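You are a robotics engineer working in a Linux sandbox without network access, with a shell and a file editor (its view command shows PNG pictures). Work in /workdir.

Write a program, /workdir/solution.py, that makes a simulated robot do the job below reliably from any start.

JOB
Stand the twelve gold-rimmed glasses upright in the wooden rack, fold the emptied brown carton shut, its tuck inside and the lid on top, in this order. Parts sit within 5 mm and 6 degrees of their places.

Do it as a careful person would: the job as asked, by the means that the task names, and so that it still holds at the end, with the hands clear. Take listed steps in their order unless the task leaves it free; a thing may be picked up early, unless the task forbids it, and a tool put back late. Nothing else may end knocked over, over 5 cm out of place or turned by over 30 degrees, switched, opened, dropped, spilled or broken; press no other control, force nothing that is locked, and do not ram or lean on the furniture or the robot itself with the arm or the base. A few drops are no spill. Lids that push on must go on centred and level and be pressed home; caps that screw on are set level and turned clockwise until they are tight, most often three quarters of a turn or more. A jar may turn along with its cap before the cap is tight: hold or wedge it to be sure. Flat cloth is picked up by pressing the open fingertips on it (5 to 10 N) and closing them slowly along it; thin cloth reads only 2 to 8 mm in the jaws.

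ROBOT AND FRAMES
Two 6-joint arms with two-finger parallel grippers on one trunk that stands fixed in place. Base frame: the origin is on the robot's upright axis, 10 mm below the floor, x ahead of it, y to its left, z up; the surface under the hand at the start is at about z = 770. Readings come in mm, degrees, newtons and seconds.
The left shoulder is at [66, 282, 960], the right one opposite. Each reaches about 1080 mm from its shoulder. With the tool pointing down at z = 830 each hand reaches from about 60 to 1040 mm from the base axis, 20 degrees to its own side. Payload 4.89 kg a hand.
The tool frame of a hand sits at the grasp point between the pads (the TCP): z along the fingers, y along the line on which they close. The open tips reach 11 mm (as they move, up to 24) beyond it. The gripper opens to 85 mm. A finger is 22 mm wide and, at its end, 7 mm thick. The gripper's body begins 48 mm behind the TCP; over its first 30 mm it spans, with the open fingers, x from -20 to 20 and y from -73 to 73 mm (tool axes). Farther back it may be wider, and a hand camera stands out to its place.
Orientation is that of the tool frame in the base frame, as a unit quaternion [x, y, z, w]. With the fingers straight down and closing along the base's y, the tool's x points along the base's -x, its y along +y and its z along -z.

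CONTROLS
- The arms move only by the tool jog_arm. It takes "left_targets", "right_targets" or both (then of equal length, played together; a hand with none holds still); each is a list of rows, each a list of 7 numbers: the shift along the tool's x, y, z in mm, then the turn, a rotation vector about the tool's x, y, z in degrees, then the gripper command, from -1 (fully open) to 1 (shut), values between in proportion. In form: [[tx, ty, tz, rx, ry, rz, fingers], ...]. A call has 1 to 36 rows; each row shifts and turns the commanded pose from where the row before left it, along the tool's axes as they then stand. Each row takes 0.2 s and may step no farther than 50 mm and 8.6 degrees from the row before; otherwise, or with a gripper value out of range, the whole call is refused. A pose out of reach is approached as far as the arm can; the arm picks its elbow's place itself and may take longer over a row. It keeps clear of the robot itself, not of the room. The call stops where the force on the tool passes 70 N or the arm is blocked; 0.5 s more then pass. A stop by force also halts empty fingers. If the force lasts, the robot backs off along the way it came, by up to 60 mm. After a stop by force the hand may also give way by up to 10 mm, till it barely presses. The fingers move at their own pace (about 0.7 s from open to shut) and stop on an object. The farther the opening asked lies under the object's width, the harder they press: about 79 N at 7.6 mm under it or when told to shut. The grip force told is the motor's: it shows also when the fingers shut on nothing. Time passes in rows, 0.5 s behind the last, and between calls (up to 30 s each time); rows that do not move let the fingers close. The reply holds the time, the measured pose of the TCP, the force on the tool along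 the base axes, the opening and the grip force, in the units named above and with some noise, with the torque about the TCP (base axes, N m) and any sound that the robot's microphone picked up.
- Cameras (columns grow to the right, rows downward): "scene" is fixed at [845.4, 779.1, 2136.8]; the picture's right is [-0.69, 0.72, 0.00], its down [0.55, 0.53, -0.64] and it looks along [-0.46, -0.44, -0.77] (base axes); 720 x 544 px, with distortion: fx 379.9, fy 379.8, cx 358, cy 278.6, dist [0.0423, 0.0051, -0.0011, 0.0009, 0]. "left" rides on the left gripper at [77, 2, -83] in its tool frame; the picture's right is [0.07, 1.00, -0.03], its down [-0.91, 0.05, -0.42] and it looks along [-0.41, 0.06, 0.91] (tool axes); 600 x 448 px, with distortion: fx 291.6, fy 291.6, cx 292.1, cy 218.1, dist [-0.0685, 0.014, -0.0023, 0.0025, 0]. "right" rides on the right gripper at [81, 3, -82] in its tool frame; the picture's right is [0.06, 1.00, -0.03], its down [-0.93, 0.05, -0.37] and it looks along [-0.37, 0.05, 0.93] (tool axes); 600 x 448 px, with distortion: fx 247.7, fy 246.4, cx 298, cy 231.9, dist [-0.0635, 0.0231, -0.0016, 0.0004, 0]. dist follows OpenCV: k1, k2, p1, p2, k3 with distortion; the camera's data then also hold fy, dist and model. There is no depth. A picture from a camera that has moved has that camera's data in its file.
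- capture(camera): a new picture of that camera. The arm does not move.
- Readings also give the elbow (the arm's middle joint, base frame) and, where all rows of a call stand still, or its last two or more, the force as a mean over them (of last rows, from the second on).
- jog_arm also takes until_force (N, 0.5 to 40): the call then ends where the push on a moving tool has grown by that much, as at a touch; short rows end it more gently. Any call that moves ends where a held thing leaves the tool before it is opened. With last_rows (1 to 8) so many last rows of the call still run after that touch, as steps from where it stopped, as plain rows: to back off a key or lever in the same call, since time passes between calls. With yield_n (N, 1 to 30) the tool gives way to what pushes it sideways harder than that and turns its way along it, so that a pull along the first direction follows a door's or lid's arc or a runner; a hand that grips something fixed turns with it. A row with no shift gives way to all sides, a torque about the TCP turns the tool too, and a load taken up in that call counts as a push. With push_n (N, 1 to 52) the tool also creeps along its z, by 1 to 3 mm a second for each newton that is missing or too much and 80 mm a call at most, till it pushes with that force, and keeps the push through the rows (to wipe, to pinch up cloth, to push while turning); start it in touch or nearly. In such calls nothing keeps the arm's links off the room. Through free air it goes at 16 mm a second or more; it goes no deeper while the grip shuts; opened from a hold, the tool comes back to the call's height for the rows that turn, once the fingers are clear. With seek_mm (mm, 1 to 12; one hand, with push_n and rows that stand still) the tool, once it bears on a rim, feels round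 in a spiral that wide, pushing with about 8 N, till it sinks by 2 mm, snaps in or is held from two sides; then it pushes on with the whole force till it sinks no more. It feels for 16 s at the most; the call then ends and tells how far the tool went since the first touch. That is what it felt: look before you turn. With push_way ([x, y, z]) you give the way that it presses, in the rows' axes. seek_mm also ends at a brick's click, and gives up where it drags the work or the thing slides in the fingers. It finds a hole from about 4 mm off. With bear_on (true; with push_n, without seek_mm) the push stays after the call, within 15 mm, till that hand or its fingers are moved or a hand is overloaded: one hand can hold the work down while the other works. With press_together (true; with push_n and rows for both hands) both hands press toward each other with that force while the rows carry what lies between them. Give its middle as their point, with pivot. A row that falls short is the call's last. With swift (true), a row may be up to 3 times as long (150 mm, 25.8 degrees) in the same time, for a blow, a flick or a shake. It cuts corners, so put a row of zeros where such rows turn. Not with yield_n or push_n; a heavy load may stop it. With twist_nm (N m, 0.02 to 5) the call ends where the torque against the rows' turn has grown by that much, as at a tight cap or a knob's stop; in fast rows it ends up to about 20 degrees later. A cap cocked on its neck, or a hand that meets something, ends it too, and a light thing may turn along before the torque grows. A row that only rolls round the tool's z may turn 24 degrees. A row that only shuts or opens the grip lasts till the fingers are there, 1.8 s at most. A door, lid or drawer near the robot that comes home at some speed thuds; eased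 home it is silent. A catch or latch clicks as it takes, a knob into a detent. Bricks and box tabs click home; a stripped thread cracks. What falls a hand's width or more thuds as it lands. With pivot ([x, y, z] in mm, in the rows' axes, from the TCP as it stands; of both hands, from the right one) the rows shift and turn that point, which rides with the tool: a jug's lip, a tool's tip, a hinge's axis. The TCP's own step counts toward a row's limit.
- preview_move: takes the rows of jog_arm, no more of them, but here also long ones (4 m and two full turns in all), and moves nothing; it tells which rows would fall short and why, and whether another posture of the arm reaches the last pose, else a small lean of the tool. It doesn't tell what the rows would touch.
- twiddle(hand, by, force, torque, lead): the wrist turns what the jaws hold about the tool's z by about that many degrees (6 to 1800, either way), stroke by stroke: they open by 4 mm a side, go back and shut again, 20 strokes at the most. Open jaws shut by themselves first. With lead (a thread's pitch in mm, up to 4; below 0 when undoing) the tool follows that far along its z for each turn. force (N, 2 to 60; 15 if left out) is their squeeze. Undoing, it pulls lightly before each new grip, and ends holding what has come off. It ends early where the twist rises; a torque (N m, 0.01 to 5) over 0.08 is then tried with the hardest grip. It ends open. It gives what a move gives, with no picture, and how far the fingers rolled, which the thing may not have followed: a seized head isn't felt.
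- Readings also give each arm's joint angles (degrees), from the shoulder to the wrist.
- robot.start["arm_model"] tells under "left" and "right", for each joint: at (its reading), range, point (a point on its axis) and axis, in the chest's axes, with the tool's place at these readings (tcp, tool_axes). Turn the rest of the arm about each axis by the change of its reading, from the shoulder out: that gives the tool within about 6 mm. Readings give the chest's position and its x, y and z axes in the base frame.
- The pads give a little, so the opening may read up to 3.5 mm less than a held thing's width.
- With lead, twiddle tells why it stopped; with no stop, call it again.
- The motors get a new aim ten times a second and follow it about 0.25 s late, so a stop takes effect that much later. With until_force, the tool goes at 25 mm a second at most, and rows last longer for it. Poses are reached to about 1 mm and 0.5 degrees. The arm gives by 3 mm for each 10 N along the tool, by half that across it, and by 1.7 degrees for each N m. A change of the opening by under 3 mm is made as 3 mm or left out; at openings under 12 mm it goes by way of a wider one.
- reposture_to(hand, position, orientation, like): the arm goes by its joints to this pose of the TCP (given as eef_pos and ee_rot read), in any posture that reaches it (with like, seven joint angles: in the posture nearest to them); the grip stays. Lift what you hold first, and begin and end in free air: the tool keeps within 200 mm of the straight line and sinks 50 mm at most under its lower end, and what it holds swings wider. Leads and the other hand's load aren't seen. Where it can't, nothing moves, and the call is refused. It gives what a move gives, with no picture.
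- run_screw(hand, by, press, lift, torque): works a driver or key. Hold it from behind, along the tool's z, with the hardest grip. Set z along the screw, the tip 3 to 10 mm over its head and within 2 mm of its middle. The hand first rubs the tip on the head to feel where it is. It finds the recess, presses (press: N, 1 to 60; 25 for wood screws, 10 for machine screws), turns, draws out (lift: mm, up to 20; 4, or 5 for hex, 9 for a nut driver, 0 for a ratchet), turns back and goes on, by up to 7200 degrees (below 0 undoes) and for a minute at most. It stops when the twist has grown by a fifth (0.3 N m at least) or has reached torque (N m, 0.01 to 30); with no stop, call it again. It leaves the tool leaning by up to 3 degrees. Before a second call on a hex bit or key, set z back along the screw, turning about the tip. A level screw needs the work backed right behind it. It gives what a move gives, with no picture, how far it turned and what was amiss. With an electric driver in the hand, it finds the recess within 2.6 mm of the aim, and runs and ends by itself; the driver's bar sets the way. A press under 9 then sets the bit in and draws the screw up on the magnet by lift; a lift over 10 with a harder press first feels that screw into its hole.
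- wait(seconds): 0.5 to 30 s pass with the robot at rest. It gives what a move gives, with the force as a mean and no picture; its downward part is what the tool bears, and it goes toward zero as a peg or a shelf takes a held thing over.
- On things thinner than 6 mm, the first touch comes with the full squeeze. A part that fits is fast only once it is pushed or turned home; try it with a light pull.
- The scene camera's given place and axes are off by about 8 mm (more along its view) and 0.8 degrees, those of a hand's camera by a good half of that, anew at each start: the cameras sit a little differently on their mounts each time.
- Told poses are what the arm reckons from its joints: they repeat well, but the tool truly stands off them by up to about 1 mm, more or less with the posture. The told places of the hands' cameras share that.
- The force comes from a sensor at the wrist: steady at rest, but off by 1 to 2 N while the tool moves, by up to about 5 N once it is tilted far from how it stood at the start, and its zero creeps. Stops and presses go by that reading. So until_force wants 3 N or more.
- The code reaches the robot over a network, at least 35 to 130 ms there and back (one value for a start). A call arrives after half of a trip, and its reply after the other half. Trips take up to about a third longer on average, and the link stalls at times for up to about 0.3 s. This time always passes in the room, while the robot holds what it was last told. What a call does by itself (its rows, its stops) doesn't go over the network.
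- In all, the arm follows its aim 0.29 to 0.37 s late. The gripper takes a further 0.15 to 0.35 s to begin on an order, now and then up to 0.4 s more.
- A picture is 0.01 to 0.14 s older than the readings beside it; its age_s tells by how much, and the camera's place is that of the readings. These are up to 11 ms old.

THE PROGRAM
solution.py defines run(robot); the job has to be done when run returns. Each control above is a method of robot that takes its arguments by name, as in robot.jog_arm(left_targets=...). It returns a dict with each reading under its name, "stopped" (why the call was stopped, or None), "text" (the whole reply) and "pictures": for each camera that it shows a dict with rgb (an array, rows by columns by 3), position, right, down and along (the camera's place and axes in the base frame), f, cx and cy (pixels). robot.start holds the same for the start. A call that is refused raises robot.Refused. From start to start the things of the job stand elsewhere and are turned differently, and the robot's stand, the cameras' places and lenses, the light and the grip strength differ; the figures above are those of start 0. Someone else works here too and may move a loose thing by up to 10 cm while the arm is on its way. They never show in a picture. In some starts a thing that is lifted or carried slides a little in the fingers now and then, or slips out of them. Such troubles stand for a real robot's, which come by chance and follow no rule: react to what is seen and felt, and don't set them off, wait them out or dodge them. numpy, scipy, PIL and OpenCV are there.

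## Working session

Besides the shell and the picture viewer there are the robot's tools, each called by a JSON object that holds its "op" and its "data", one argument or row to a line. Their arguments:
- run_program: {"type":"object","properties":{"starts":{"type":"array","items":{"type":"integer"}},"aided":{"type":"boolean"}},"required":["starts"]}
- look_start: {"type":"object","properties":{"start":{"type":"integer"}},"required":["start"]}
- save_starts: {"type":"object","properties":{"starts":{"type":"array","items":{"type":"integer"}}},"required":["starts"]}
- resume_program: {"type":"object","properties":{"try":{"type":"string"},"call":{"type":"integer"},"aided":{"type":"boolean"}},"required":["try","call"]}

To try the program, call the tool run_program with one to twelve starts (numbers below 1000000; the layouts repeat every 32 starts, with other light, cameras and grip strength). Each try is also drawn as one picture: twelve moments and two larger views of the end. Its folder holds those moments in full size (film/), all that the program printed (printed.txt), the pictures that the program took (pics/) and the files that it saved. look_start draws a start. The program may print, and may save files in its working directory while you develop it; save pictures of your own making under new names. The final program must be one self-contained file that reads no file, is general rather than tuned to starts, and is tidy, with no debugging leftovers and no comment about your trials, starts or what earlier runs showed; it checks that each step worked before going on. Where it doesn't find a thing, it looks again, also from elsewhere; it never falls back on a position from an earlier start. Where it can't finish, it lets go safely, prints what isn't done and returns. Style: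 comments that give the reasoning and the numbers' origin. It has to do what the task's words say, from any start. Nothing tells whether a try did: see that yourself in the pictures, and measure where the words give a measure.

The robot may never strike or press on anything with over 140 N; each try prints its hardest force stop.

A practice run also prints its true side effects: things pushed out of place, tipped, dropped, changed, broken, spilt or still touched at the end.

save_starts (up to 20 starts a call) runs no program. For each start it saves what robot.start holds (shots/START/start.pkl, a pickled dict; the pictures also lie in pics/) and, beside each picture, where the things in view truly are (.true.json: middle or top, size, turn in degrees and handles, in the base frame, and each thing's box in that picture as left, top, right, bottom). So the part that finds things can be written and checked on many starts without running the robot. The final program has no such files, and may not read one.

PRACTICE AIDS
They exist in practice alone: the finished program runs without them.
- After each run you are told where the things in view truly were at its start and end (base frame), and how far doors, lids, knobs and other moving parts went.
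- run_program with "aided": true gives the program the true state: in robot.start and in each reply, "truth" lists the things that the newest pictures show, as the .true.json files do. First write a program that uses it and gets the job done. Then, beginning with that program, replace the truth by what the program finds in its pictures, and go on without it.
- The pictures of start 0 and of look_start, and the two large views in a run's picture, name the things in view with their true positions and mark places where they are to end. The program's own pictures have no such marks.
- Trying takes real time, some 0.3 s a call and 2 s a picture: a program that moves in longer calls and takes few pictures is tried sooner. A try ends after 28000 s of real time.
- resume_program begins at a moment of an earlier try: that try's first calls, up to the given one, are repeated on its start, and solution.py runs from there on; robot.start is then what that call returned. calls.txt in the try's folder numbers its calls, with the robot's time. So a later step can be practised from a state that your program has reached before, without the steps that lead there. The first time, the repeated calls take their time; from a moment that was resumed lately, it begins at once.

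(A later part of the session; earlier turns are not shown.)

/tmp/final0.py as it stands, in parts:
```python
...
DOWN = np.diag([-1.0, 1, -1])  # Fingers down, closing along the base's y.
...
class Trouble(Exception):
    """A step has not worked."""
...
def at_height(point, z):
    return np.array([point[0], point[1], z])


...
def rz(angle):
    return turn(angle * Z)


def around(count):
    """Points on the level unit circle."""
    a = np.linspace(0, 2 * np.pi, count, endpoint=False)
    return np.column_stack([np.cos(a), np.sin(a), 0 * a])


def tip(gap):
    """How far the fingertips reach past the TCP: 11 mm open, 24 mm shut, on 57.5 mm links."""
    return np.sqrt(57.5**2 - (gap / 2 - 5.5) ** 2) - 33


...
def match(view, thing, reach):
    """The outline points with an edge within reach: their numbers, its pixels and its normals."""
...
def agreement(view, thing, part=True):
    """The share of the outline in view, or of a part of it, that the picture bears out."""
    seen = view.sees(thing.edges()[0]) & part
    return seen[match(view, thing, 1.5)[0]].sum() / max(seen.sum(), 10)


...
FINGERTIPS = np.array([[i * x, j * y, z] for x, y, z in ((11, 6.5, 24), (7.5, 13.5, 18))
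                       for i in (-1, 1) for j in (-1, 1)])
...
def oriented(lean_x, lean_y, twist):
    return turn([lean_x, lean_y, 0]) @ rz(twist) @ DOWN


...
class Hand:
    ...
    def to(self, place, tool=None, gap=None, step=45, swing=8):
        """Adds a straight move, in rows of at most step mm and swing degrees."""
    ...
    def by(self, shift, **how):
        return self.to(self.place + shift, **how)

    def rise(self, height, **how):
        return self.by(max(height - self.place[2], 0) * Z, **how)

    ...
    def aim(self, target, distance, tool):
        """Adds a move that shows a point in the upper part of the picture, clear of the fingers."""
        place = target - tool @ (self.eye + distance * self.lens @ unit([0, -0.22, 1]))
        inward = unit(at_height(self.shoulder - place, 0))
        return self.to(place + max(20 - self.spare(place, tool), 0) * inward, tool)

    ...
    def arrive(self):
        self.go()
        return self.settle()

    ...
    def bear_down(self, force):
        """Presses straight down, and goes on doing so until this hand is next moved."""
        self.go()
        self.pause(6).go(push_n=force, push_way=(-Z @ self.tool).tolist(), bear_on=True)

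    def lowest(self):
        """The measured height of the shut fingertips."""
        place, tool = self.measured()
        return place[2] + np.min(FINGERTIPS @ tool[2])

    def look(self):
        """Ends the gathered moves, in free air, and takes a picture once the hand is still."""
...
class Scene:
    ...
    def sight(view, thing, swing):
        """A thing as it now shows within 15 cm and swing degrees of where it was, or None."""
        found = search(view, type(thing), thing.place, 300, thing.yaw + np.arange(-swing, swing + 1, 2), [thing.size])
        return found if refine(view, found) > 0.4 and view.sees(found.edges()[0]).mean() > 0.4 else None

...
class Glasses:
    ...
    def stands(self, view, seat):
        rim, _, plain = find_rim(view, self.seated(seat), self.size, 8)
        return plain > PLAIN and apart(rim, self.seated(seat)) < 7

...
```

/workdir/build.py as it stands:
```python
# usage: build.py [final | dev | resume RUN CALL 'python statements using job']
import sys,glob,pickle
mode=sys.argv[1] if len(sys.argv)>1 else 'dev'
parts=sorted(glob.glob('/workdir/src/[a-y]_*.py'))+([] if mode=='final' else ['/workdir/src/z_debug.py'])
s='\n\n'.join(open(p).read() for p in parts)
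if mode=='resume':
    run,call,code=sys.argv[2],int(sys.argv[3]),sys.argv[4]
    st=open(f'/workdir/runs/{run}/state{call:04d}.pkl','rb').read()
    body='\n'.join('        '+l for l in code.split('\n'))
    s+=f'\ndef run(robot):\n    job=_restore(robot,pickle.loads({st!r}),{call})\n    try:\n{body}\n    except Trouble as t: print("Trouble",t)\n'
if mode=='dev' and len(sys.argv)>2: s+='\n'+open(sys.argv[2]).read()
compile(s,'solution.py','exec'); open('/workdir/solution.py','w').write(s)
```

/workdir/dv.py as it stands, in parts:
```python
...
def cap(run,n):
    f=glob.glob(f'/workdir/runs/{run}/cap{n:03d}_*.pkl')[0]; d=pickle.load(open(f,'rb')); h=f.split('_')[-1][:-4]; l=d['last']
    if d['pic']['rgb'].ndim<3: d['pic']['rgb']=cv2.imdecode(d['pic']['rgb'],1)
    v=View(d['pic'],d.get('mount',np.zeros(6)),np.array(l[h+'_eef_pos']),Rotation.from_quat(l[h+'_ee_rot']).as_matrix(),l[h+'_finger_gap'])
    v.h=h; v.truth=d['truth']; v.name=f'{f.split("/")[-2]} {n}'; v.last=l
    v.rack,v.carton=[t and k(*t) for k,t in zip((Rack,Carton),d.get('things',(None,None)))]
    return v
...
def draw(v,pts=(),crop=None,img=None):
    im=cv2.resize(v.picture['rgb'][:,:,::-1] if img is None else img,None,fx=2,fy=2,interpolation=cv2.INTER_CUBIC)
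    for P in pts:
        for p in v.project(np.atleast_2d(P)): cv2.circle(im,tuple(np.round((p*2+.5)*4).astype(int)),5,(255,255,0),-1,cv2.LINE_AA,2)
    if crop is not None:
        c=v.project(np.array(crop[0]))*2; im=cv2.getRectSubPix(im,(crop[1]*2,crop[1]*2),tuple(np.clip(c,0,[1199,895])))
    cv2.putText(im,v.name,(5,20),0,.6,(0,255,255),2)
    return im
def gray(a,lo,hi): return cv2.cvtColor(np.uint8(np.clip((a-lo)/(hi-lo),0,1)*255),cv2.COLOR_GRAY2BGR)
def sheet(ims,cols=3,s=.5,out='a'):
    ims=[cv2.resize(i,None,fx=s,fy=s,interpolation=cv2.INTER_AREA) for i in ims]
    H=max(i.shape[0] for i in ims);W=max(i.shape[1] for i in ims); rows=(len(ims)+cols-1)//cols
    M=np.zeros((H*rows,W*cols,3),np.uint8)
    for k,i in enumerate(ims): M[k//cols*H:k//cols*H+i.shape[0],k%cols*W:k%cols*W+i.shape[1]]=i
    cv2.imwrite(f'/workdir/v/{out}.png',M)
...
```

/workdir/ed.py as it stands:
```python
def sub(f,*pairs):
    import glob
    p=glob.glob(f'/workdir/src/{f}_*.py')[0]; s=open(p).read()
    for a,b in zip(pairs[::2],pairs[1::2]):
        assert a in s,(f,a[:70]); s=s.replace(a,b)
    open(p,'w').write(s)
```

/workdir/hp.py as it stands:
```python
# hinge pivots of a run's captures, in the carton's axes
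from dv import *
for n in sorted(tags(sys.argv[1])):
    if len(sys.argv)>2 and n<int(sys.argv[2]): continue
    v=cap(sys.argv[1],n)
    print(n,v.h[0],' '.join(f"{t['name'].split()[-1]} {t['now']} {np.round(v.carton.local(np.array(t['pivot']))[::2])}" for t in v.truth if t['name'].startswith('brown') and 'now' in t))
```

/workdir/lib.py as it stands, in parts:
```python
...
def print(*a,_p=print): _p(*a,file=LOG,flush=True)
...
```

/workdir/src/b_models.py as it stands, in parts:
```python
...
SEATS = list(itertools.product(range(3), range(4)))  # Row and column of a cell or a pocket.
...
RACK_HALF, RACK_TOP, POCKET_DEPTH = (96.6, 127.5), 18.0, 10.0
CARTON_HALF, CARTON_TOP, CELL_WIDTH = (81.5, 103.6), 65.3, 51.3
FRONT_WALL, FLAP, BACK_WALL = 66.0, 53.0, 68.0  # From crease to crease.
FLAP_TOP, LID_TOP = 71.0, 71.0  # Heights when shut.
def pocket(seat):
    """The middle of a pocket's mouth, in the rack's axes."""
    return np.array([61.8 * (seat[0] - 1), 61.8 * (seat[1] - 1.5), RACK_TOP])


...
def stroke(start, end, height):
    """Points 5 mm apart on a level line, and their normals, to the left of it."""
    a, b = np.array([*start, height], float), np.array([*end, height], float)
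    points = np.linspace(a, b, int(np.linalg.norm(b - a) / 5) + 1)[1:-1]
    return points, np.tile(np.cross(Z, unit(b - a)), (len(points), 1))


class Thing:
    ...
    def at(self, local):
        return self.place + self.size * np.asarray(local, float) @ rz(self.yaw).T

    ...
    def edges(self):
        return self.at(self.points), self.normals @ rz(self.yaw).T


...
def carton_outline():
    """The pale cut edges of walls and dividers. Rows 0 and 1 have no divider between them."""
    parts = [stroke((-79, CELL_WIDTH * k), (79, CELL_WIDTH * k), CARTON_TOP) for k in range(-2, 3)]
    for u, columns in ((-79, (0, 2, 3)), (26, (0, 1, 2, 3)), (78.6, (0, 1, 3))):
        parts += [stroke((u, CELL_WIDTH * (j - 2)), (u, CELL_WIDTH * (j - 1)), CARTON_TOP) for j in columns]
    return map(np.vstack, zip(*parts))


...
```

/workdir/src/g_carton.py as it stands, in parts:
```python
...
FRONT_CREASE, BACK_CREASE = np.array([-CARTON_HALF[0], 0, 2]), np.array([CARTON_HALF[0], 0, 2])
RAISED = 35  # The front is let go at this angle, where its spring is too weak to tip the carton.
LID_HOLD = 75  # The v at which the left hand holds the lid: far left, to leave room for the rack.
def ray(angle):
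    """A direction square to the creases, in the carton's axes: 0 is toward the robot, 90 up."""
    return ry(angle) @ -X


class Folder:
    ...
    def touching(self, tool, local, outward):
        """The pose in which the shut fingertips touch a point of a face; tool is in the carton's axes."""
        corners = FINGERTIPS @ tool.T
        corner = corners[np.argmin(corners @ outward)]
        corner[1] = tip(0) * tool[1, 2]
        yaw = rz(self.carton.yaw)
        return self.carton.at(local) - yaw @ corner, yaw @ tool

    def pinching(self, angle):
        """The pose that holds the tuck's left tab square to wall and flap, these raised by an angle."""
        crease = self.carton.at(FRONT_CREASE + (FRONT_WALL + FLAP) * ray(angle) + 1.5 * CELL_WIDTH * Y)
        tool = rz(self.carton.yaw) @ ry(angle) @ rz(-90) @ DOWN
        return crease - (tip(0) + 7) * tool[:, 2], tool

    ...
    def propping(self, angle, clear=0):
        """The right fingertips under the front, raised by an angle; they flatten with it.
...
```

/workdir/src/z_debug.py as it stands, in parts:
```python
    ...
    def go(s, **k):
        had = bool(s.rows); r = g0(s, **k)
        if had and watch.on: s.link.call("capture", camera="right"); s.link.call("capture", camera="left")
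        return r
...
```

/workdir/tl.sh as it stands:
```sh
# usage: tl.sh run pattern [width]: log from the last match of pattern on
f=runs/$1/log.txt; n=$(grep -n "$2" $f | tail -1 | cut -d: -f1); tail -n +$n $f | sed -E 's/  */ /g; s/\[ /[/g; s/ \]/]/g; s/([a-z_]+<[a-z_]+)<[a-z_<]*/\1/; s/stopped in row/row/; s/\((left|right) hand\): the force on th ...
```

View /workdir/v/a.png

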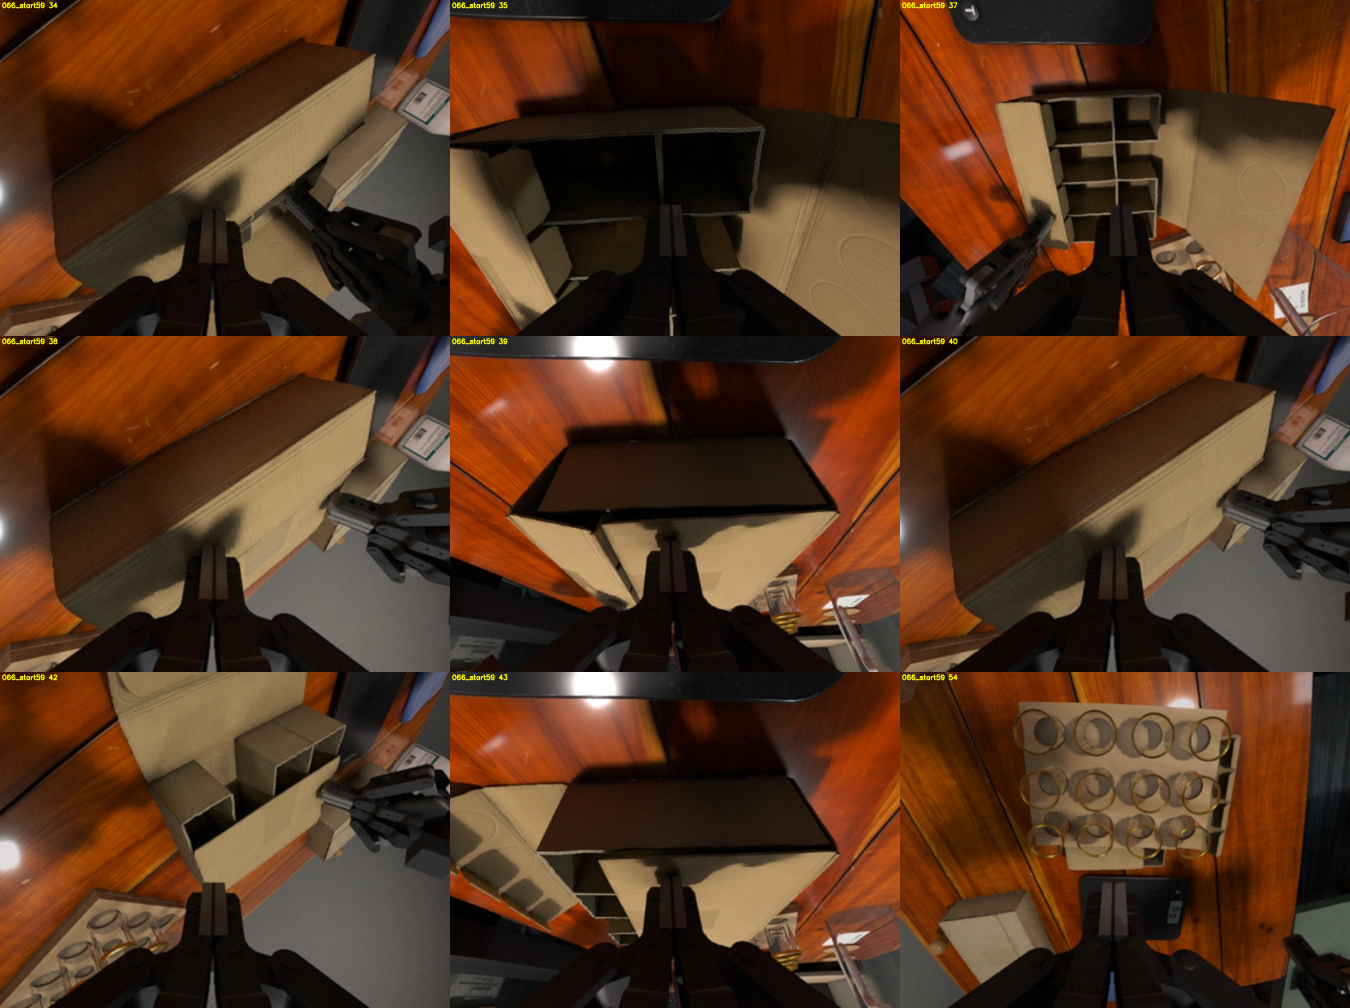

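```bash
cd /workdir && python3 - <<'E'
from ed import sub
sub('g','''        corners = FINGERTIPS @ tool.T
        corner = corners[np.argmin(corners @ outward)]
        corner[1] = tip(0) * tool[1, 2]
        yaw = rz(self.carton.yaw)
        return self.carton.at(local) - yaw @ corner, yaw @ tool
''','''        middle = tip(0) * tool[:, 2]
        foremost = np.min((FINGERTIPS @ tool.T - middle) @ outward)
        yaw = rz(self.carton.yaw)
        return self.carton.at(local) - yaw @ (middle + foremost * outward), yaw @ tool
''',
'def pin(self, hand, v, tool):','def pin(self, hand, tool, viewpoint, v):',
'self.touching(tool, [0, v, 180], Z)','self.touching(tool, viewpoint, Z)',
'hand.bear_down(10)','hand.bear_down(15)',
'self.pin(right, -CELL_WIDTH, oriented(35, 0, 0))','self.pin(right, oriented(35, 0, 0), [10, -60, 180], -CELL_WIDTH)',
'''        radius, lean = (np.interp(angle, (RAISED, 75), ends) for ends in ((100, 79), (48, 30)))
        outward = ray(min(angle - 90, 0))
        return self.touching(oriented(30, -lean, -15), FRONT_CREASE + radius * ray(angle) + clear * outward - 45 * Y, outward)
''','''        along = np.interp(angle, (RAISED, 75, 90, 180), (34, 10, 10, 29))
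        lean = np.interp(angle, (RAISED, 75), (48, 30))
        outward = ray(angle - 90)
        local = FRONT_CREASE + FRONT_WALL * ray(min(angle, 90)) + along * ray(angle) + clear * outward - 25 * Y
        return self.touching(oriented(30, -lean, -15), local, outward)
''','angle, clear=0','angle, clear=2','self.propping(RAISED, 1), step=5','self.propping(RAISED), step=5',
'''        self.pin(self.left, CELL_WIDTH, rz(-90) @ DOWN)
        for angle in np.linspace(RAISED, 110, 26):
            right.to(*self.propping(angle), step=6)
        for local in ([-50, -45, 78], [-50, -45, 72], [-67, -45, 71]):
            right.to(*self.touching(oriented(30, -30, -15), local, Z), step=4)
''','''        self.pin(self.left, rz(-90) @ DOWN, [0, 50, 180], 0)
        for angle in np.linspace(RAISED, 180, 36):
            right.to(*self.propping(angle))
''',
'right.rise(clear).to(at_height(before, clear), tool).to(before).arrive()','right.rise(clear).to(at_height(before, clear), tool).arrive().to(before, tool)',
'''        self.right.by(30 * Z, step=10).by([-60, -60, 40]).go()
''','''        view = self.right.by(40 * Z, step=10).aim(carton.at([0, -20, LID_TOP]), 290, rz(carton.yaw) @ oriented(25, 0, 0)).look()
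        shut = ShutCarton(carton.place, carton.yaw, carton.size)
        found = self.scene.sight(view, shut, 6)
        if not found or agreement(view, found, shut.normals[:, 0] > 0.5) < 0.5:
            raise Trouble("the flap did not stay under the lid")
        carton.place, carton.yaw = found.place, found.yaw
''')
sub('b','FLAP_TOP, LID_TOP = 71.0, 71.0','FLAP_TOP, LID_TOP = 69.0, 71.0',
'''def rack_outline():''','''def rectangle(half, height):
    """Four strokes with their normals inward."""
    corners = np.array([(-1, -1), (1, -1), (1, 1), (-1, 1)]) * half
    return [stroke(corners[k - 1], corners[k], height) for k in range(4)]


def rack_outline():''',
'''    u, v = RACK_HALF
    corners = [(-u, -v), (u, -v), (u, v), (-u, v)]
    parts = [stroke(corners[k - 1], corners[k], RACK_TOP) for k in range(4)]
    parts += [(pocket(seat) + 21.1 * around(20), around(20)) for seat in SEATS]
    return map(np.vstack, zip(*parts))''','''    mouths = [(pocket(seat) + 21.1 * around(20), around(20)) for seat in SEATS]
    return map(np.vstack, zip(*rectangle(RACK_HALF, RACK_TOP), *mouths))''',
'''    points, normals = carton_outline()
''','''    points, normals = carton_outline()


class ShutCarton(Thing):
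    name, half, ridged = "shut carton", CARTON_HALF, False
    points, normals = map(np.vstack, zip(*rectangle(CARTON_HALF, (FLAP_TOP + LID_TOP) / 2)))
''')
sub('h','carton.at([0, LID_HOLD','carton.at([-20, LID_HOLD','self.folder.pinching(72)','self.folder.pinching(RAISED)','print([glasses.stands(view, seat) for seat in SEATS])','print(sum(glasses.stands(view, seat) for seat in SEATS))')
E
python3 build.py resume 061_start59 255 '
job.fold(); watch()
L,R=job.left,job.right;c=job.scene.carton
for F in (8,5,3,2): L.bear_down(F)
for k in range(8): L.by(5*Z,step=1).go()
L.by(60*Z,step=2).by(100*Y).go()
'
```

```text
(no output)
```

{"op": "resume_program", "data": {
  "try": "061_start59",
  "call": 255,
  "aided": true
}}

```text
start 59: the program ran to its end; ended at 626 s after 21 calls; force stops 0; side effects: dozen carton is still touched; dozen carton flap is still touched; picture: runs/067_start59/film.png
truly, at the start (base frame, mm): wooden glass rack middle [696.0, -190.0, 762.0], turned -86.0 degrees; gold-rimmed shot glass middle [863.0, 127.0, 786.0], turned -115.0 degrees; gold-rimmed shot glass middle [842.0, 82.0, 786.0], turned -115.0 degrees; gold-rimmed shot glass middle [820.0, 36.0, 786.0], turned -115.0 degrees; gold-rimmed shot glass middle [799.0, -9.0, 786.0], turned -115.0 degrees; gold-rimmed shot glass middle [817.0, 150.0, 786.0], turned -115.0 degrees; gold-rimmed shot glass middle [795.0, 104.0, 786.0], turned -115.0 degrees; gold-rimmed shot glass middle [774.0, 58.0, 786.0], turned -115.0 degrees; gold-rimmed shot glass middle [752.0, 13.0, 786.0], turned -115.0 degrees; gold-rimmed shot glass middle [770.0, 172.0, 786.0], turned -115.0 degrees; gold-rimmed shot glass middle [748.0, 126.0, 786.0], turned -115.0 degrees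; gold-rimmed shot glass middle [727.0, 81.0, 786.0], turned -115.0 degrees; gold-rimmed shot glass middle [705.0, 35.0, 786.0], turned -115.0 degrees; brown carton middle [784.0, 81.0, 785.0], turned -115.0 degrees; kitchen scale tare button middle [601.0, 347.0, 772.0], slid to -0.0 (shut 0.0, open 2.0); brown carton slotted tuck middle [613.0, 162.0, 765.0], turned to 40.0 degrees (shut 0.0, open 80.0)
truly, at the end (base frame, mm): wooden glass rack middle [696.0, -190.0, 762.0], turned -86.0 degrees; gold-rimmed shot glass middle [750.0, -95.0, 793.0], turned -114.0 degrees; gold-rimmed shot glass middle [640.0, -285.0, 792.0], turned 52.0 degrees; gold-rimmed shot glass middle [636.0, -223.0, 792.0], turned -115.0 degrees; gold-rimmed shot glass middle [701.0, -282.0, 792.0], turned 59.0 degrees; gold-rimmed shot glass middle [697.0, -220.0, 792.0], turned 55.0 degrees; gold-rimmed shot glass middle [632.0, -163.0, 792.0], turned -115.0 degrees; gold-rimmed shot glass middle [762.0, -278.0, 793.0], turned 58.0 degrees; gold-rimmed shot glass middle [694.0, -159.0, 793.0], turned -114.0 degrees; gold-rimmed shot glass middle [629.0, -102.0, 792.0], turned -115.0 degrees; gold-rimmed shot glass middle [757.0, -217.0, 792.0], turned 53.0 degrees; gold-rimmed shot glass middle [690.0, -98.0, 793.0], turned -115.0 degrees; gold-rimmed shot glass middle [755.0, -156.0, 792.0], turned 55.0 degrees; brown carton middle [656.0, 125.0, 785.0], turned -113.0 degrees; brown carton top flap middle [607.0, 146.0, 819.0], turned to -0.0 degrees (shut 0.0, open 100.0); brown carton slotted tuck middle [631.0, 136.0, 809.0], turned to 0.4 degrees (shut 0.0, open 80.0)
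truly, parts that move: kitchen scale tare button slides from 0 (shut) to 2 (open) mm: -0 at the start, -0 to -0 on the way, -0 at the end; brown carton slotted tuck turns from 0 (shut) to 80 (open) degrees: 40 at the start, -0.7 to 40.1 on the way, 0.4 at the end; brown carton front wall turns from 0 (shut) to 90 (open) degrees: 90 at the start, 90 to 90 on the way, 90 at the end; brown carton top flap turns from 0 (shut) to 100 (open) degrees: 88.4 at the start, -0 to 91.2 on the way, -0 at the end
Trouble the flap does not lie flat
```

```bash
cd /workdir && sh tl.sh 067_start59 "== raise_front" 200 | grep -v "CAP.*left [A-K,a-k,m-z]"; python3 hp.py 067_start59 4
```

```text
== raise_front () after call 262
c263 r t596 look<pin [634.1 55.9 952.6] e [0. -0.6 -0.4] F [-0.9 -0.9 1.] gap 0.0 
c264 CAP 2 right look<pin C[653,127,786]-113/0 stuck=1.2 tflap=89.5
 fit carton[653.2 127. 753.3] -22.9 0.980 q1.00 seen0.99
c265 r t597 bear_down<pin [652.6 58.4 844.4] e [0.9 0.4 0.8] F [-1.1 -0.3 1.1] gap 0.0 
c266 r t599 bear_down<pin [652.8 58.3 837.1] e [1.1 0.3 -6.5] F [0.9 1.2 14.] gap 0.0 
c267 l t602 raise_front<fold [537.5 257.6 847.6] e [-0.1 -0.2 -0.1] F [0.5 -0.4 -1.] gap 1.6 
c268 r t605 arrive<raise_front [424.1 186.8 890.7] e [1.6 0.4 -14.9] F [0.2 -4.1 -0.5] gap 0.0 
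c269 r t608 raise_front<fold [467.8 166.9 812.3] e [-0.3 -0.2 0.1] F [-0.1 -3.3 -3.8] gap 0.0 
c270 l t610 raise_front<fold [556.2 250. 876.6] e [0.1 0. 0.3] F [-0.7 1.4 0.2] gap 14.1 
== fold_flap () after call 270
c271 l t612 look<pin [672.9 172.9 954.3] e [0.6 0.8 0.7] F [-0.1 0.1 -0.8] gap 0.0 
c272 CAP 3 left look<pin C[654,125,785]-113/0 stuck=0.4 tflap=87.1
 fit carton[655.4 125.7 753.3] -23.1 0.980 q0.98 seen0.76
c273 l t614 bear_down<pin [678.9 114.7 843.4] e [0.1 -1. -0.8] F [0.4 0.1 -0.4] gap 0.0 
c274 l t616 bear_down<pin [679.5 114.7 840.3] e [0.7 -1. -3.9] F [-0.4 0.9 14.3] gap 0.0 
c275 r t624 bear_down<fold_flap [582.4 116.8 847.8] e [-0.9 -0.4 0.7] F [-0.7 -2. -0.2] gap 0.0 
c276 r t626 bear_down<fold_flap [582.9 116.8 841.6] e [-0.4 -0.4 -5.5] F [-1.5 -4.9 14.5] gap 0.0 thud 
 lowest 64.6
!! TROUBLE fold_flap Trouble('the flap does not lie flat')
```

```bash
cd /workdir && python3 - <<'E'
from ed import sub
sub('g','''        right.bear_down(15)
        if abs(right.lowest() - carton.at(FLAP_TOP * Z)[2]) > 4:
            raise Trouble("the flap does not lie flat")
''','''        self.press(right, FLAP_TOP, "flap")
''','''        left.bear_down(15)
        if abs(left.lowest() - carton.at(LID_TOP * Z)[2]) > 6:
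            raise Trouble("the lid does not lie flat")
''','''        self.press(left, LID_TOP, "lid")
''','''        hand.bear_down(15)
''','''        self.press(hand, CARTON_TOP, "carton")
''','''    def pin(''','''    def press(self, hand, height, part):
        """Bears on a part that should then lie at a height; under 15 N the fingers give by some 2 mm."""
        hand.bear_down(15)
        if abs(hand.lowest() + 2 - self.carton.at(height * Z)[2]) > 5:
            raise Trouble(f"the {part} does not lie flat")

    def pin(''','        right, carton = self.right, self.carton\n        self.pin(self.left','        right = self.right\n        self.pin(self.left')
E
python3 build.py resume 061_start59 255 '
job.fold(); watch()
L,R=job.left,job.right;c=job.scene.carton
for F in (8,5,3,2): L.bear_down(F)
for k in range(8): L.by(5*Z,step=1).go()
L.by(60*Z,step=2).by(100*Y).go()
'
```

```text
(no output)
```

{"op": "resume_program", "data": {
  "try": "061_start59",
  "call": 255,
  "aided": true
}}

```text
start 59: the program ran to its end; ended at 640 s after 27 calls; force stops 0; side effects: dozen carton lid is still touched; picture: runs/068_start59/film.png
truly, at the start (base frame, mm): wooden glass rack middle [696.0, -190.0, 762.0], turned -86.0 degrees; gold-rimmed shot glass middle [863.0, 127.0, 786.0], turned -115.0 degrees; gold-rimmed shot glass middle [842.0, 82.0, 786.0], turned -115.0 degrees; gold-rimmed shot glass middle [820.0, 36.0, 786.0], turned -115.0 degrees; gold-rimmed shot glass middle [799.0, -9.0, 786.0], turned -115.0 degrees; gold-rimmed shot glass middle [817.0, 150.0, 786.0], turned -115.0 degrees; gold-rimmed shot glass middle [795.0, 104.0, 786.0], turned -115.0 degrees; gold-rimmed shot glass middle [774.0, 58.0, 786.0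], turned -115.0 degrees; gold-rimmed shot glass middle [752.0, 13.0, 786.0], turned -115.0 degrees; gold-rimmed shot glass middle [770.0, 172.0, 786.0], turned -115.0 degrees; gold-rimmed shot glass middle [748.0, 126.0, 786.0], turned -115.0 degrees; gold-rimmed shot glass middle [727.0, 81.0, 786.0], turned -115.0 degrees; gold-rimmed shot glass middle [705.0, 35.0, 786.0], turned -115.0 degrees; brown carton middle [784.0, 81.0, 785.0], turned -115.0 degrees; kitchen scale tare button middle [601.0, 347.0, 772.0], slid to -0.0 (shut 0.0, open 2.0); brown carton slotted tuck middle [613.0, 162.0, 765.0], turned to 40.0 degrees (shut 0.0, open 80.0)
truly, at the end (base frame, mm): wooden glass rack middle [696.0, -190.0, 762.0], turned -86.0 degrees; gold-rimmed shot glass middle [750.0, -95.0, 793.0], turned -114.0 degrees; gold-rimmed shot glass middle [640.0, -285.0, 792.0], turned 52.0 degrees; gold-rimmed shot glass middle [636.0, -223.0, 792.0], turned -115.0 degrees; gold-rimmed shot glass middle [701.0, -282.0, 792.0], turned 59.0 degrees; gold-rimmed shot glass middle [697.0, -220.0, 792.0], turned 55.0 degrees; gold-rimmed shot glass middle [632.0, -163.0, 792.0], turned -115.0 degrees; gold-rimmed shot glass middle [762.0, -278.0, 793.0], turned 58.0 degrees; gold-rimmed shot glass middle [694.0, -159.0, 793.0], turned -114.0 degrees; gold-rimmed shot glass middle [629.0, -102.0, 792.0], turned -115.0 degrees; gold-rimmed shot glass middle [757.0, -217.0, 792.0], turned 53.0 degrees; gold-rimmed shot glass middle [690.0, -98.0, 793.0], turned -115.0 degrees; gold-rimmed shot glass middle [755.0, -156.0, 792.0], turned 55.0 degrees; brown carton middle [658.0, 128.0, 785.0], turned -112.0 degrees; brown carton slotted tuck middle [632.0, 139.0, 810.0], turned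 to 0.1 degrees (shut 0.0, open 80.0); brown carton lid middle [675.0, 121.0, 822.0], turned to -0.0 degrees (shut 0.0, open 100.0)
truly, parts that move: kitchen scale tare button slides from 0 (shut) to 2 (open) mm: -0 at the start, -0 to -0 on the way, -0 at the end; brown carton slotted tuck turns from 0 (shut) to 80 (open) degrees: 40 at the start, -0.9 to 40.1 on the way, 0.1 at the end; brown carton front wall turns from 0 (shut) to 90 (open) degrees: 90 at the start, 90 to 90 on the way, 90 at the end; brown carton top flap turns from 0 (shut) to 100 (open) degrees: 88.4 at the start, -0 to 91.2 on the way, -0 at the end; brown carton lid turns from 0 (shut) to 100 (open) degrees: -0 at the start, -0 to -0 on the way, -0 at the end
Trouble the flap did not stay under the lid
```

```bash
cd /workdir && sh tl.sh 068_start59 "== raise_front" 200 | grep -v "CAP.*left [A-K,a-k,m-z]"; python3 hp.py 068_start59 4 | grep " r "
```

```text
== raise_front () after call 262
c263 r t596 look<pin [633.9 56.3 952.8] e [-0.1 -0.3 -0.2] F [-0.9 -0.9 0.9] gap 0.0 
c264 CAP 2 right look<pin C[652,127,785]-112/0 stuck=1.1 tflap=89.2
 fit carton[652.5 127.6 753.3] -22.7 0.980 q1.00 seen0.99
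c265 r t597 bear_down<press [652.3 58.7 843.7] e [1. 0.1 0.1] F [-0.9 -0.3 1.2] gap 0.0 
c266 r t599 bear_down<press [652.6 58.9 837.] e [1.3 0.3 -6.6] F [0.4 -1.3 14.7] gap 0.0 
 lowest 61.7
c267 l t602 raise_front<fold [535.9 257.2 848.] e [-0.4 -0.7 0.3] F [-0.2 -0.9 -0.6] gap 1.6 
c268 r t604 arrive<raise_front [422.1 186.1 892.7] e [0.6 0.1 -12.9] F [-0.4 -3.5 0.] gap 0.0 
c269 r t606 raise_front<fold [467.5 166.8 811.7] e [0.2 -0.1 -0.5] F [-0.5 -2.9 -2.2] gap 0.0 
c270 l t608 raise_front<fold [554.9 250.1 876.8] e [0. -0. 0.5] F [-0.9 1.4 0.5] gap 14.1 
== fold_flap () after call 270
c271 l t610 look<pin [672. 172.9 953.7] e [0.6 0.1 0.1] F [0.2 0.2 -0.8] gap 0.0 
c272 CAP 3 left look<pin C[654,127,785]-112/0 stuck=0.0 tflap=87.2
 fit carton[655.1 127.4 753.3] -22.2 0.980 q0.99 seen0.76
c273 l t612 bear_down<press [678.2 118.3 843.4] e [-0.5 0.5 -0.8] F [0.3 -0.1 0.1] gap 0.0 
c274 l t614 bear_down<press [679.8 117.7 840.4] e [1.1 -0.1 -3.8] F [-0.8 1.3 14.8] gap 0.0 
 lowest 64.4
c275 r t622 bear_down<press [583.9 117.2 847.] e [0.7 -0.6 -0.1] F [-0.9 -2. -0.1] gap 0.0 thud 
c276 r t624 bear_down<press [583.9 117.1 841.6] e [0.7 -0.7 -5.5] F [-1.2 -5.9 14.8] gap 0.0 thud 
 lowest 64.5
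== fold_lid () after call 276
c277 l t625 arrive<fold_lid [678.1 117.3 968.3] e [-0.6 -0.5 -10.9] F [0.3 -0.1 -0.8] gap 0.0 
c278 l t633 bear_down<press [687.9 204.8 866.6] e [12.9 -4.9 14.9] F [1.4 -0.5 0.2] gap 0.0 thud 
c279 l t635 bear_down<press [675.7 210.2 851.3] e [0.7 0.5 -0.4] F [1.4 -0.4 0.3] gap 0.0 
c280 l t637 bear_down<press [675.8 210.3 848.1] e [0.8 0.6 -3.6] F [-1.9 -0.8 14.] gap 0.0 
 lowest 69.9
c281 r t640 look<fold_lid [632.9 15.3 994.2] e [0.6 -0.3 -12.8] F [0. 0.6 0.1] gap 0.0 
c282 CAP 4 right look<fold_lid C[658,128,785]-112/0 stuck=0.1 clid=-0.0
 fit shut carton[659.1 127.7 753.3] -22.2 0.980 q0.61 seen1.00
!! TROUBLE fold_lid Trouble('the flap did not stay under the lid')
4 r tuck 0.1 [-27.  68.] lid -0.0 [84. 70.]
```

```bash
cd /workdir && cat > t21.py <<'E'
from dv import *
v=cap('068_start59',4); s=ShutCarton([659.1,127.7,753.3],-22.2,.98)
f=match(v,s,1.5)[0]
print(s.normals[[0,35,75,110]], agreement(v,s,s.normals[:,0]>.5))
sheet([draw(v,[s.edges()[0][f]]),draw(v,img=gray(v.pale,3,5.3))],2,.7)
E
python3 t21.py
```

```text
[[ 1.  0. -0.]
 [ 1.  0. -0.]
 [-1.  0.  0.]
 [-1.  0.  0.]] 0.0
```

View /workdir/v/a.png

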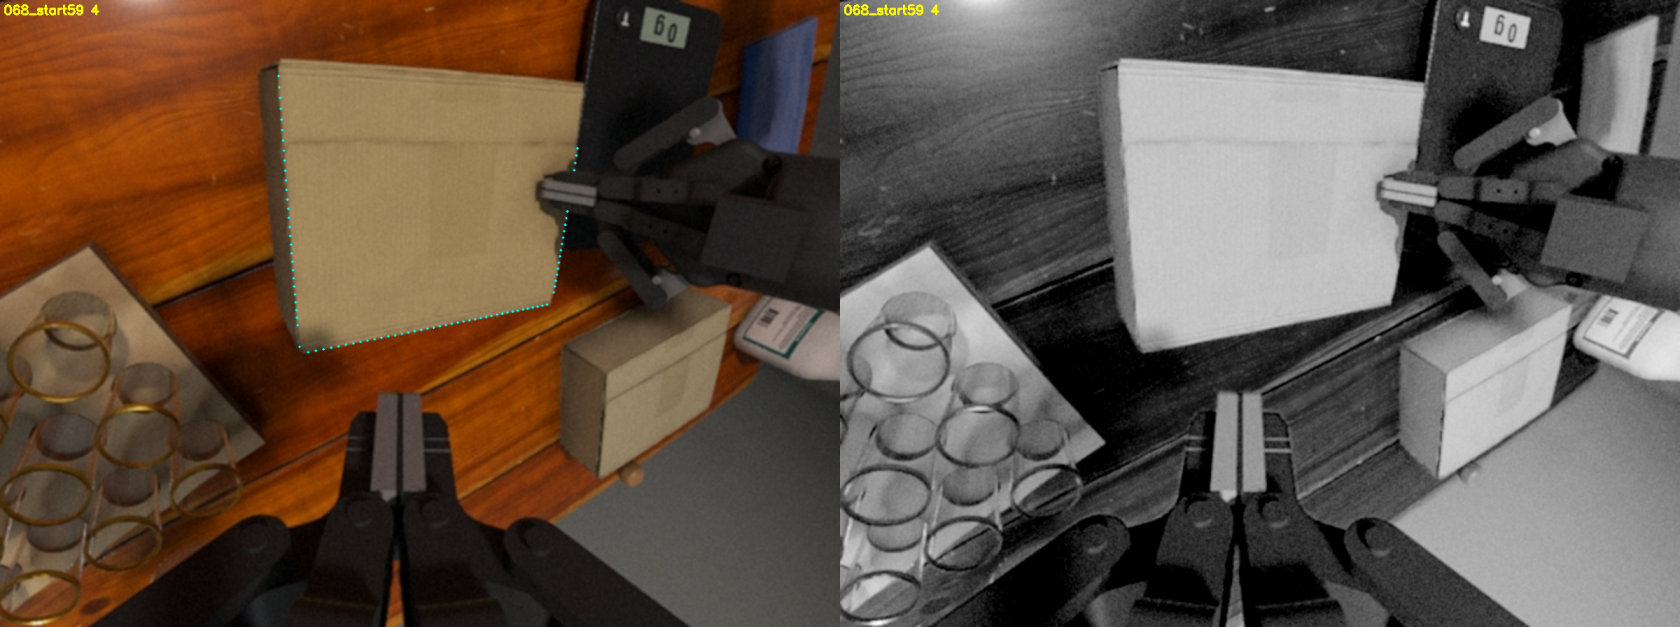

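```bash
cd /workdir && python3 - <<'E'
from ed import sub
sub('c','def agreement(view, thing, part=True):','def agreement(view, thing, part=True, reach=1.5):','seen[match(view, thing, 1.5)[0]]','seen[match(view, thing, reach)[0]]')
sub('g','shut.normals[:, 0] > 0.5) < 0.5','shut.normals[:, 0] > 0.5, reach=5) < 0.5')
E
python3 build.py resume 061_start59 255 '
job.fold(); watch()
L,R=job.left,job.right;c=job.scene.carton
L.pause(3).go()
for k in range(12): L.by(1.5*Z,step=1).pause(4).go()
for k in range(5): L.by([2,0,8],step=1).pause(4).go()
L.by([20,0,60],step=2).by(100*Y).pause(4).go()
'
```

```text
(no output)
```

{"op": "resume_program", "data": {
  "try": "061_start59",
  "call": 255,
  "aided": true
}}

```text
start 59: the program ran to its end; ended at 695 s after 85 calls; force stops 0; side effects: none; picture: runs/069_start59/film.png
truly, at the start (base frame, mm): wooden glass rack middle [696.0, -190.0, 762.0], turned -86.0 degrees; gold-rimmed shot glass middle [863.0, 127.0, 786.0], turned -115.0 degrees; gold-rimmed shot glass middle [842.0, 82.0, 786.0], turned -115.0 degrees; gold-rimmed shot glass middle [820.0, 36.0, 786.0], turned -115.0 degrees; gold-rimmed shot glass middle [799.0, -9.0, 786.0], turned -115.0 degrees; gold-rimmed shot glass middle [817.0, 150.0, 786.0], turned -115.0 degrees; gold-rimmed shot glass middle [795.0, 104.0, 786.0], turned -115.0 degrees; gold-rimmed shot glass middle [774.0, 58.0, 786.0], turned -115.0 degrees; gold-rimmed shot glass middle [752.0, 13.0, 786.0], turned -115.0 degrees; gold-rimmed shot glass middle [770.0, 172.0, 786.0], turned -115.0 degrees; gold-rimmed shot glass middle [748.0, 126.0, 786.0], turned -115.0 degrees; gold-rimmed shot glass middle [727.0, 81.0, 786.0], turned -115.0 degrees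; gold-rimmed shot glass middle [705.0, 35.0, 786.0], turned -115.0 degrees; brown carton middle [784.0, 81.0, 785.0], turned -115.0 degrees; kitchen scale tare button middle [601.0, 347.0, 772.0], slid to -0.0 (shut 0.0, open 2.0); brown carton slotted tuck middle [613.0, 162.0, 765.0], turned to 40.0 degrees (shut 0.0, open 80.0)
truly, at the end (base frame, mm): wooden glass rack middle [696.0, -190.0, 762.0], turned -86.0 degrees; gold-rimmed shot glass middle [750.0, -95.0, 793.0], turned -114.0 degrees; gold-rimmed shot glass middle [640.0, -285.0, 792.0], turned 52.0 degrees; gold-rimmed shot glass middle [636.0, -223.0, 792.0], turned -115.0 degrees; gold-rimmed shot glass middle [701.0, -282.0, 792.0], turned 59.0 degrees; gold-rimmed shot glass middle [697.0, -220.0, 792.0], turned 55.0 degrees; gold-rimmed shot glass middle [632.0, -163.0, 792.0], turned -115.0 degrees; gold-rimmed shot glass middle [762.0, -278.0, 793.0], turned 58.0 degrees; gold-rimmed shot glass middle [694.0, -159.0, 793.0], turned -114.0 degrees; gold-rimmed shot glass middle [629.0, -102.0, 792.0], turned -115.0 degrees; gold-rimmed shot glass middle [757.0, -217.0, 792.0], turned 53.0 degrees; gold-rimmed shot glass middle [690.0, -98.0, 793.0], turned -115.0 degrees; gold-rimmed shot glass middle [755.0, -156.0, 792.0], turned 55.0 degrees; brown carton middle [658.0, 127.0, 785.0], turned -113.0 degrees; kitchen scale middle [701.0, 365.0, 762.0], turned -112.0 degrees; kitchen scale tare button middle [601.0, 347.0, 772.0], slid to -0.0 (shut 0.0, open 2.0)
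truly, parts that move: kitchen scale tare button slides from 0 (shut) to 2 (open) mm: -0 at the start, -0 to -0 on the way, -0 at the end; brown carton slotted tuck turns from 0 (shut) to 80 (open) degrees: 40 at the start, -1 to 40.1 on the way, 0.4 at the end; brown carton front wall turns from 0 (shut) to 90 (open) degrees: 90 at the start, 90 to 90 on the way, 90 at the end; brown carton top flap turns from 0 (shut) to 100 (open) degrees: 88.4 at the start, -0 to 91.2 on the way, -0 at the end; brown carton lid turns from 0 (shut) to 100 (open) degrees: -0 at the start, -0 to 17.5 on the way, 17.5 at the end; brown carton back wall turns from 0 (shut) to 90 (open) degrees: 3.8 at the start, 3.8 to 44.7 on the way, 44.7 at the end
```

```bash
cd /workdir && sh tl.sh 069_start59 "== fold_lid" 200 | grep -v "CAP.*left [A-K,a-k,m-z]"; python3 hp.py 069_start59 4 | grep " r "
```

```text
== fold_lid () after call 276
c277 l t626 arrive<fold_lid [679.7 115.5 967.7] e [-0.2 -1. -11.5] F [0.3 -0.1 -1.2] gap 0.0 
c278 l t634 bear_down<press [690.1 203.8 867.3] e [12.9 -4.7 15.6] F [1.2 -0.5 0.] gap 0.0 thud 
c279 l t636 bear_down<press [677.5 209.6 851.7] e [0.3 1.1 -0.] F [1. -0.3 0.3] gap 0.0 
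c280 l t638 bear_down<press [677.7 209.7 848.3] e [0.5 1.2 -3.4] F [-2. -0.6 14.9] gap 0.0 
 lowest 70.1
c281 r t640 look<fold_lid [632.1 14.5 994.6] e [-0.4 -0.4 -12.4] F [0.4 0. -0.3] gap 0.0 
c282 CAP 4 right look<fold_lid C[659,127,785]-113/0 stuck=0.4 clid=-0.0
 fit shut carton[660.6 127. 753.3] -22.7 0.980 q0.62 seen1.00
c283 l t642 [678.8 209.9 848.3] e [1.6 1.4 -3.4] F [0. -0.2 14.9] gap 0.0 
c284 CAP 5 right C[659,127,785]-113/0 stuck=0.4 clid=-0.0
c286 l t644 [679.2 210.1 848.2] e [2. 1.6 -5.] F [0.9 -0.9 12.] gap 0.0 
c287 CAP 7 right C[660,127,785]-113/0 stuck=0.4 clid=-0.0
c289 l t646 [678.6 209.9 848.5] e [1.4 1.4 -6.2] F [1.5 -1.1 7.7] gap 0.0 
c290 CAP 9 right C[659,127,785]-113/0 stuck=0.4 clid=-0.0
c292 l t648 [678.3 210.1 848.6] e [1.1 1.6 -7.6] F [1.6 -0.7 5.3] gap 0.0 
c293 CAP 11 right C[659,127,785]-113/0 stuck=0.4 clid=-0.0
c295 l t650 [678. 209.7 848.7] e [0.8 1.2 -9.] F [0.5 -0.7 3.2] gap 0.0 
c296 CAP 13 right C[658,127,785]-113/0 stuck=0.4 clid=-0.0
c298 l t652 [678. 209.4 849.9] e [0.8 0.9 -9.3] F [0.8 -0.6 0.3] gap 0.0 
c299 CAP 15 right C[658,127,785]-113/0 stuck=0.4 clid=-0.0
c301 l t654 [677.9 209.5 851.] e [0.7 1. -9.7] F [0.8 -0.3 0.] gap 0.0 
c302 CAP 17 right C[658,127,785]-113/0 stuck=0.4 clid=-0.0
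c304 l t656 [678.1 209.7 852.8] e [0.9 1.2 -9.4] F [0.8 -0.5 -0.4] gap 0.0 
c305 CAP 19 right C[658,127,785]-113/0 stuck=0.4 clid=-0.0
c307 l t658 [678.1 209.6 853.8] e [0.9 1.1 -9.9] F [0.9 0. -0.4] gap 0.0 
c308 CAP 21 right C[658,127,785]-113/0 stuck=0.4 clid=-0.0
c310 l t660 [678. 209.4 855.6] e [0.8 0.9 -9.6] F [0.7 0.2 -0.7] gap 0.0 
c311 CAP 23 right C[658,127,785]-113/0 clid=-0.0 bwall=3.8
c313 l t662 [678.1 209.6 857.4] e [0.9 1.1 -9.3] F [1. -0.1 -0.5] gap 0.0 
c314 CAP 25 right C[658,127,785]-113/0 clid=-0.0 bwall=4.7
c316 l t664 [678.2 209.5 858.2] e [1. 1. -10.] F [0.8 -0.4 -0.5] gap 0.0 
c317 CAP 27 right C[658,127,785]-113/0 clid=-0.0 bwall=5.3
c319 l t666 [678.2 209.5 859.8] e [1. 1. -9.9] F [0.9 -0.2 -0.4] gap 0.0 
c320 CAP 29 right C[658,127,785]-113/0 clid=-0.0 bwall=6.2
c322 l t670 [680.2 209.3 867.9] e [1. 0.8 -9.8] F [0.5 -0.1 -0.5] gap 0.0 
c323 CAP 31 right C[658,127,785]-113/0 clid=-0.0 bwall=10.4
c325 l t673 [681.8 209.4 875.7] e [0.6 0.9 -10.] F [0.6 -0.1 -0.8] gap 0.0 
c326 CAP 33 right C[658,127,785]-113/0 clid=-0.0 bwall=14.6
c328 l t677 [683.9 209.2 883.] e [0.7 0.7 -10.7] F [0.8 -0.3 -0.7] gap 0.0 
c329 CAP 35 right C[658,127,785]-113/0 clid=-0.0 bwall=18.2
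c331 l t680 [685.3 209.1 890.7] e [0.1 0.6 -11.] F [0.4 -0.2 -0.5] gap 0.0 
c332 CAP 37 right C[658,127,785]-113/0 clid=-0.0 bwall=22.7
c334 l t684 [687.9 209. 898.] e [0.7 0.5 -11.7] F [0.4 -0.3 -0.8] gap 0.0 
c335 CAP 39 right C[658,127,785]-113/0 clid=17.2 bwall=44.6
c337 l t692 [707.9 308.1 958.3] e [0.7 -0.4 -11.4] F [1.2 -1. -0.1] gap 0.0 
c338 l t695 [707.9 308.1 958.4] e [0.7 -0.4 -11.3] F [0.9 -0.5 -0.2] gap 0.0 
c339 CAP 41 right C[658,127,785]-113/0
4 r tuck 0.4 [-27.  68.] lid -0.0 [84. 70.]
5 r tuck 0.4 [-30.  68.] lid -0.0 [80. 70.]
7 r tuck 0.4 [-29.  68.] lid -0.0 [80. 70.]
9 r tuck 0.4 [-30.  68.] lid -0.0 [80. 70.]
11 r tuck 0.4 [-30.  68.] lid -0.0 [79. 70.]
13 r tuck 0.4 [-31.  68.] lid -0.0 [79. 70.]
15 r tuck 0.4 [-32.  69.] lid -0.0 [80. 70.]
17 r tuck 0.4 [-34.  70.] lid -0.0 [81. 70.]
19 r tuck 0.4 [-37.  72.] lid -0.0 [82. 70.]
21 r tuck 0.4 [-39.  73.] lid -0.0 [83. 70.]
23 r lid -0.0 [84. 70.] wall 3.8 [79.  2.]
25 r lid -0.0 [85. 69.] wall 4.7 [79.  2.]
27 r lid -0.0 [86. 69.] wall 5.3 [79.  2.]
29 r lid -0.0 [87. 69.] wall 6.2 [79.  2.]
31 r lid -0.0 [92. 69.] wall 10.4 [79.  2.]
33 r lid -0.0 [96. 68.] wall 14.6 [79.  2.]
35 r lid -0.0 [100.  66.] wall 18.2 [79.  2.]
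37 r lid -0.0 [106.  64.] wall 22.7 [79.  2.]
39 r lid 17.2 [127.  50.] wall 44.6 [79.  2.]
41 r 
```

```bash
cd /workdir && for f in $(ls e*.py | sort -V); do if grep -q "push_n\|press_together\|wait(" $f; then echo "#### $f: $(grep -o "push_n=[^,)]*\|press_together\|wait([^)]*)\|push_way=[^)]*)\|for [A-Za-z]* in ([0-9, ]*)" $f | tr '\n' ' ')"; fi; done; grep -il "click" runs/*/log.txt runs/*/printed.txt | head; grep -ih "click" runs/*/log.txt runs/*/printed.txt | head -5 | cut -c1-200
```

```text
#### e11.py: wait(seconds=5) 
#### e13.py: for a in (55,62,70) push_n=8 push_n=10 for k in (6,14) 
#### e14.py: push_n=8 push_way=[float(x) push_n=8 for k in (6,16) 
#### e15.py: push_n=35 push_way=[float(x) push_n=f push_way=way) 
#### e16.py: push_n=30 push_n=14 push_way=[float(x) wait(seconds=20) 
#### e17.py: for l in (45,30,15,0) for a in (30,20,10,0) wait(seconds=30) 
#### e19.py: wait(seconds=3) wait(seconds=3) wait(seconds=30) push_n=40 push_n=40 push_n=20 push_n=6 push_n=8 
#### e20.py: push_n=8 
#### e21.py: push_n=48 push_n=8 push_way=W([0,0,-1]) push_n=8 push_way=W([0,0,-1]) push_n=8 push_way=W([1,0,0]) push_n=7 push_way=W([1,0,0]) wait(seconds=5) 
#### e22.py: for l in (48,43,38,33,28,45,20,10,0) wait(seconds=3) wait(seconds=2) for a in (25,20,15,10,25,0) wait(seconds=3) wait(seconds=2) 
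#### e23.py: push_n=40 push_way=W([0,0,-1]) wait(seconds=5) 
#### e24.py: wait(seconds=2) wait(seconds=3) 
#### e25.py: wait(seconds=3) wait(seconds=3) wait(seconds=3) wait(seconds=30) wait(seconds=3) 
#### e26.py: wait(seconds=3) wait(seconds=3) wait(seconds=3) 
#### e30.py: for s in (20,60,125) for s in (135,140,143,146,149) wait(seconds=10) 
#### e31.py: wait(seconds=3) 
#### e32.py: push_n=8 push_n=8 push_n=25 push_way=[float(x) push_n=25 wait(seconds=3) wait(seconds=3) 
#### e33.py: for z in (112,104,96) push_n=8 push_n=25 push_way=[float(x) push_n=50 wait(seconds=3) wait(seconds=3) 
#### e34.py: push_n=10 
#### e35.py: push_n=10 push_n=25 push_way=[float(x) 
#### e36.py: push_n=30 press_together push_n=30 press_together push_n=30 press_together push_n=30 press_together 
#### e37.py: push_n=30 press_together 
```

```bash
cd /workdir && python3 build.py dev
```

```text
(no output)
```

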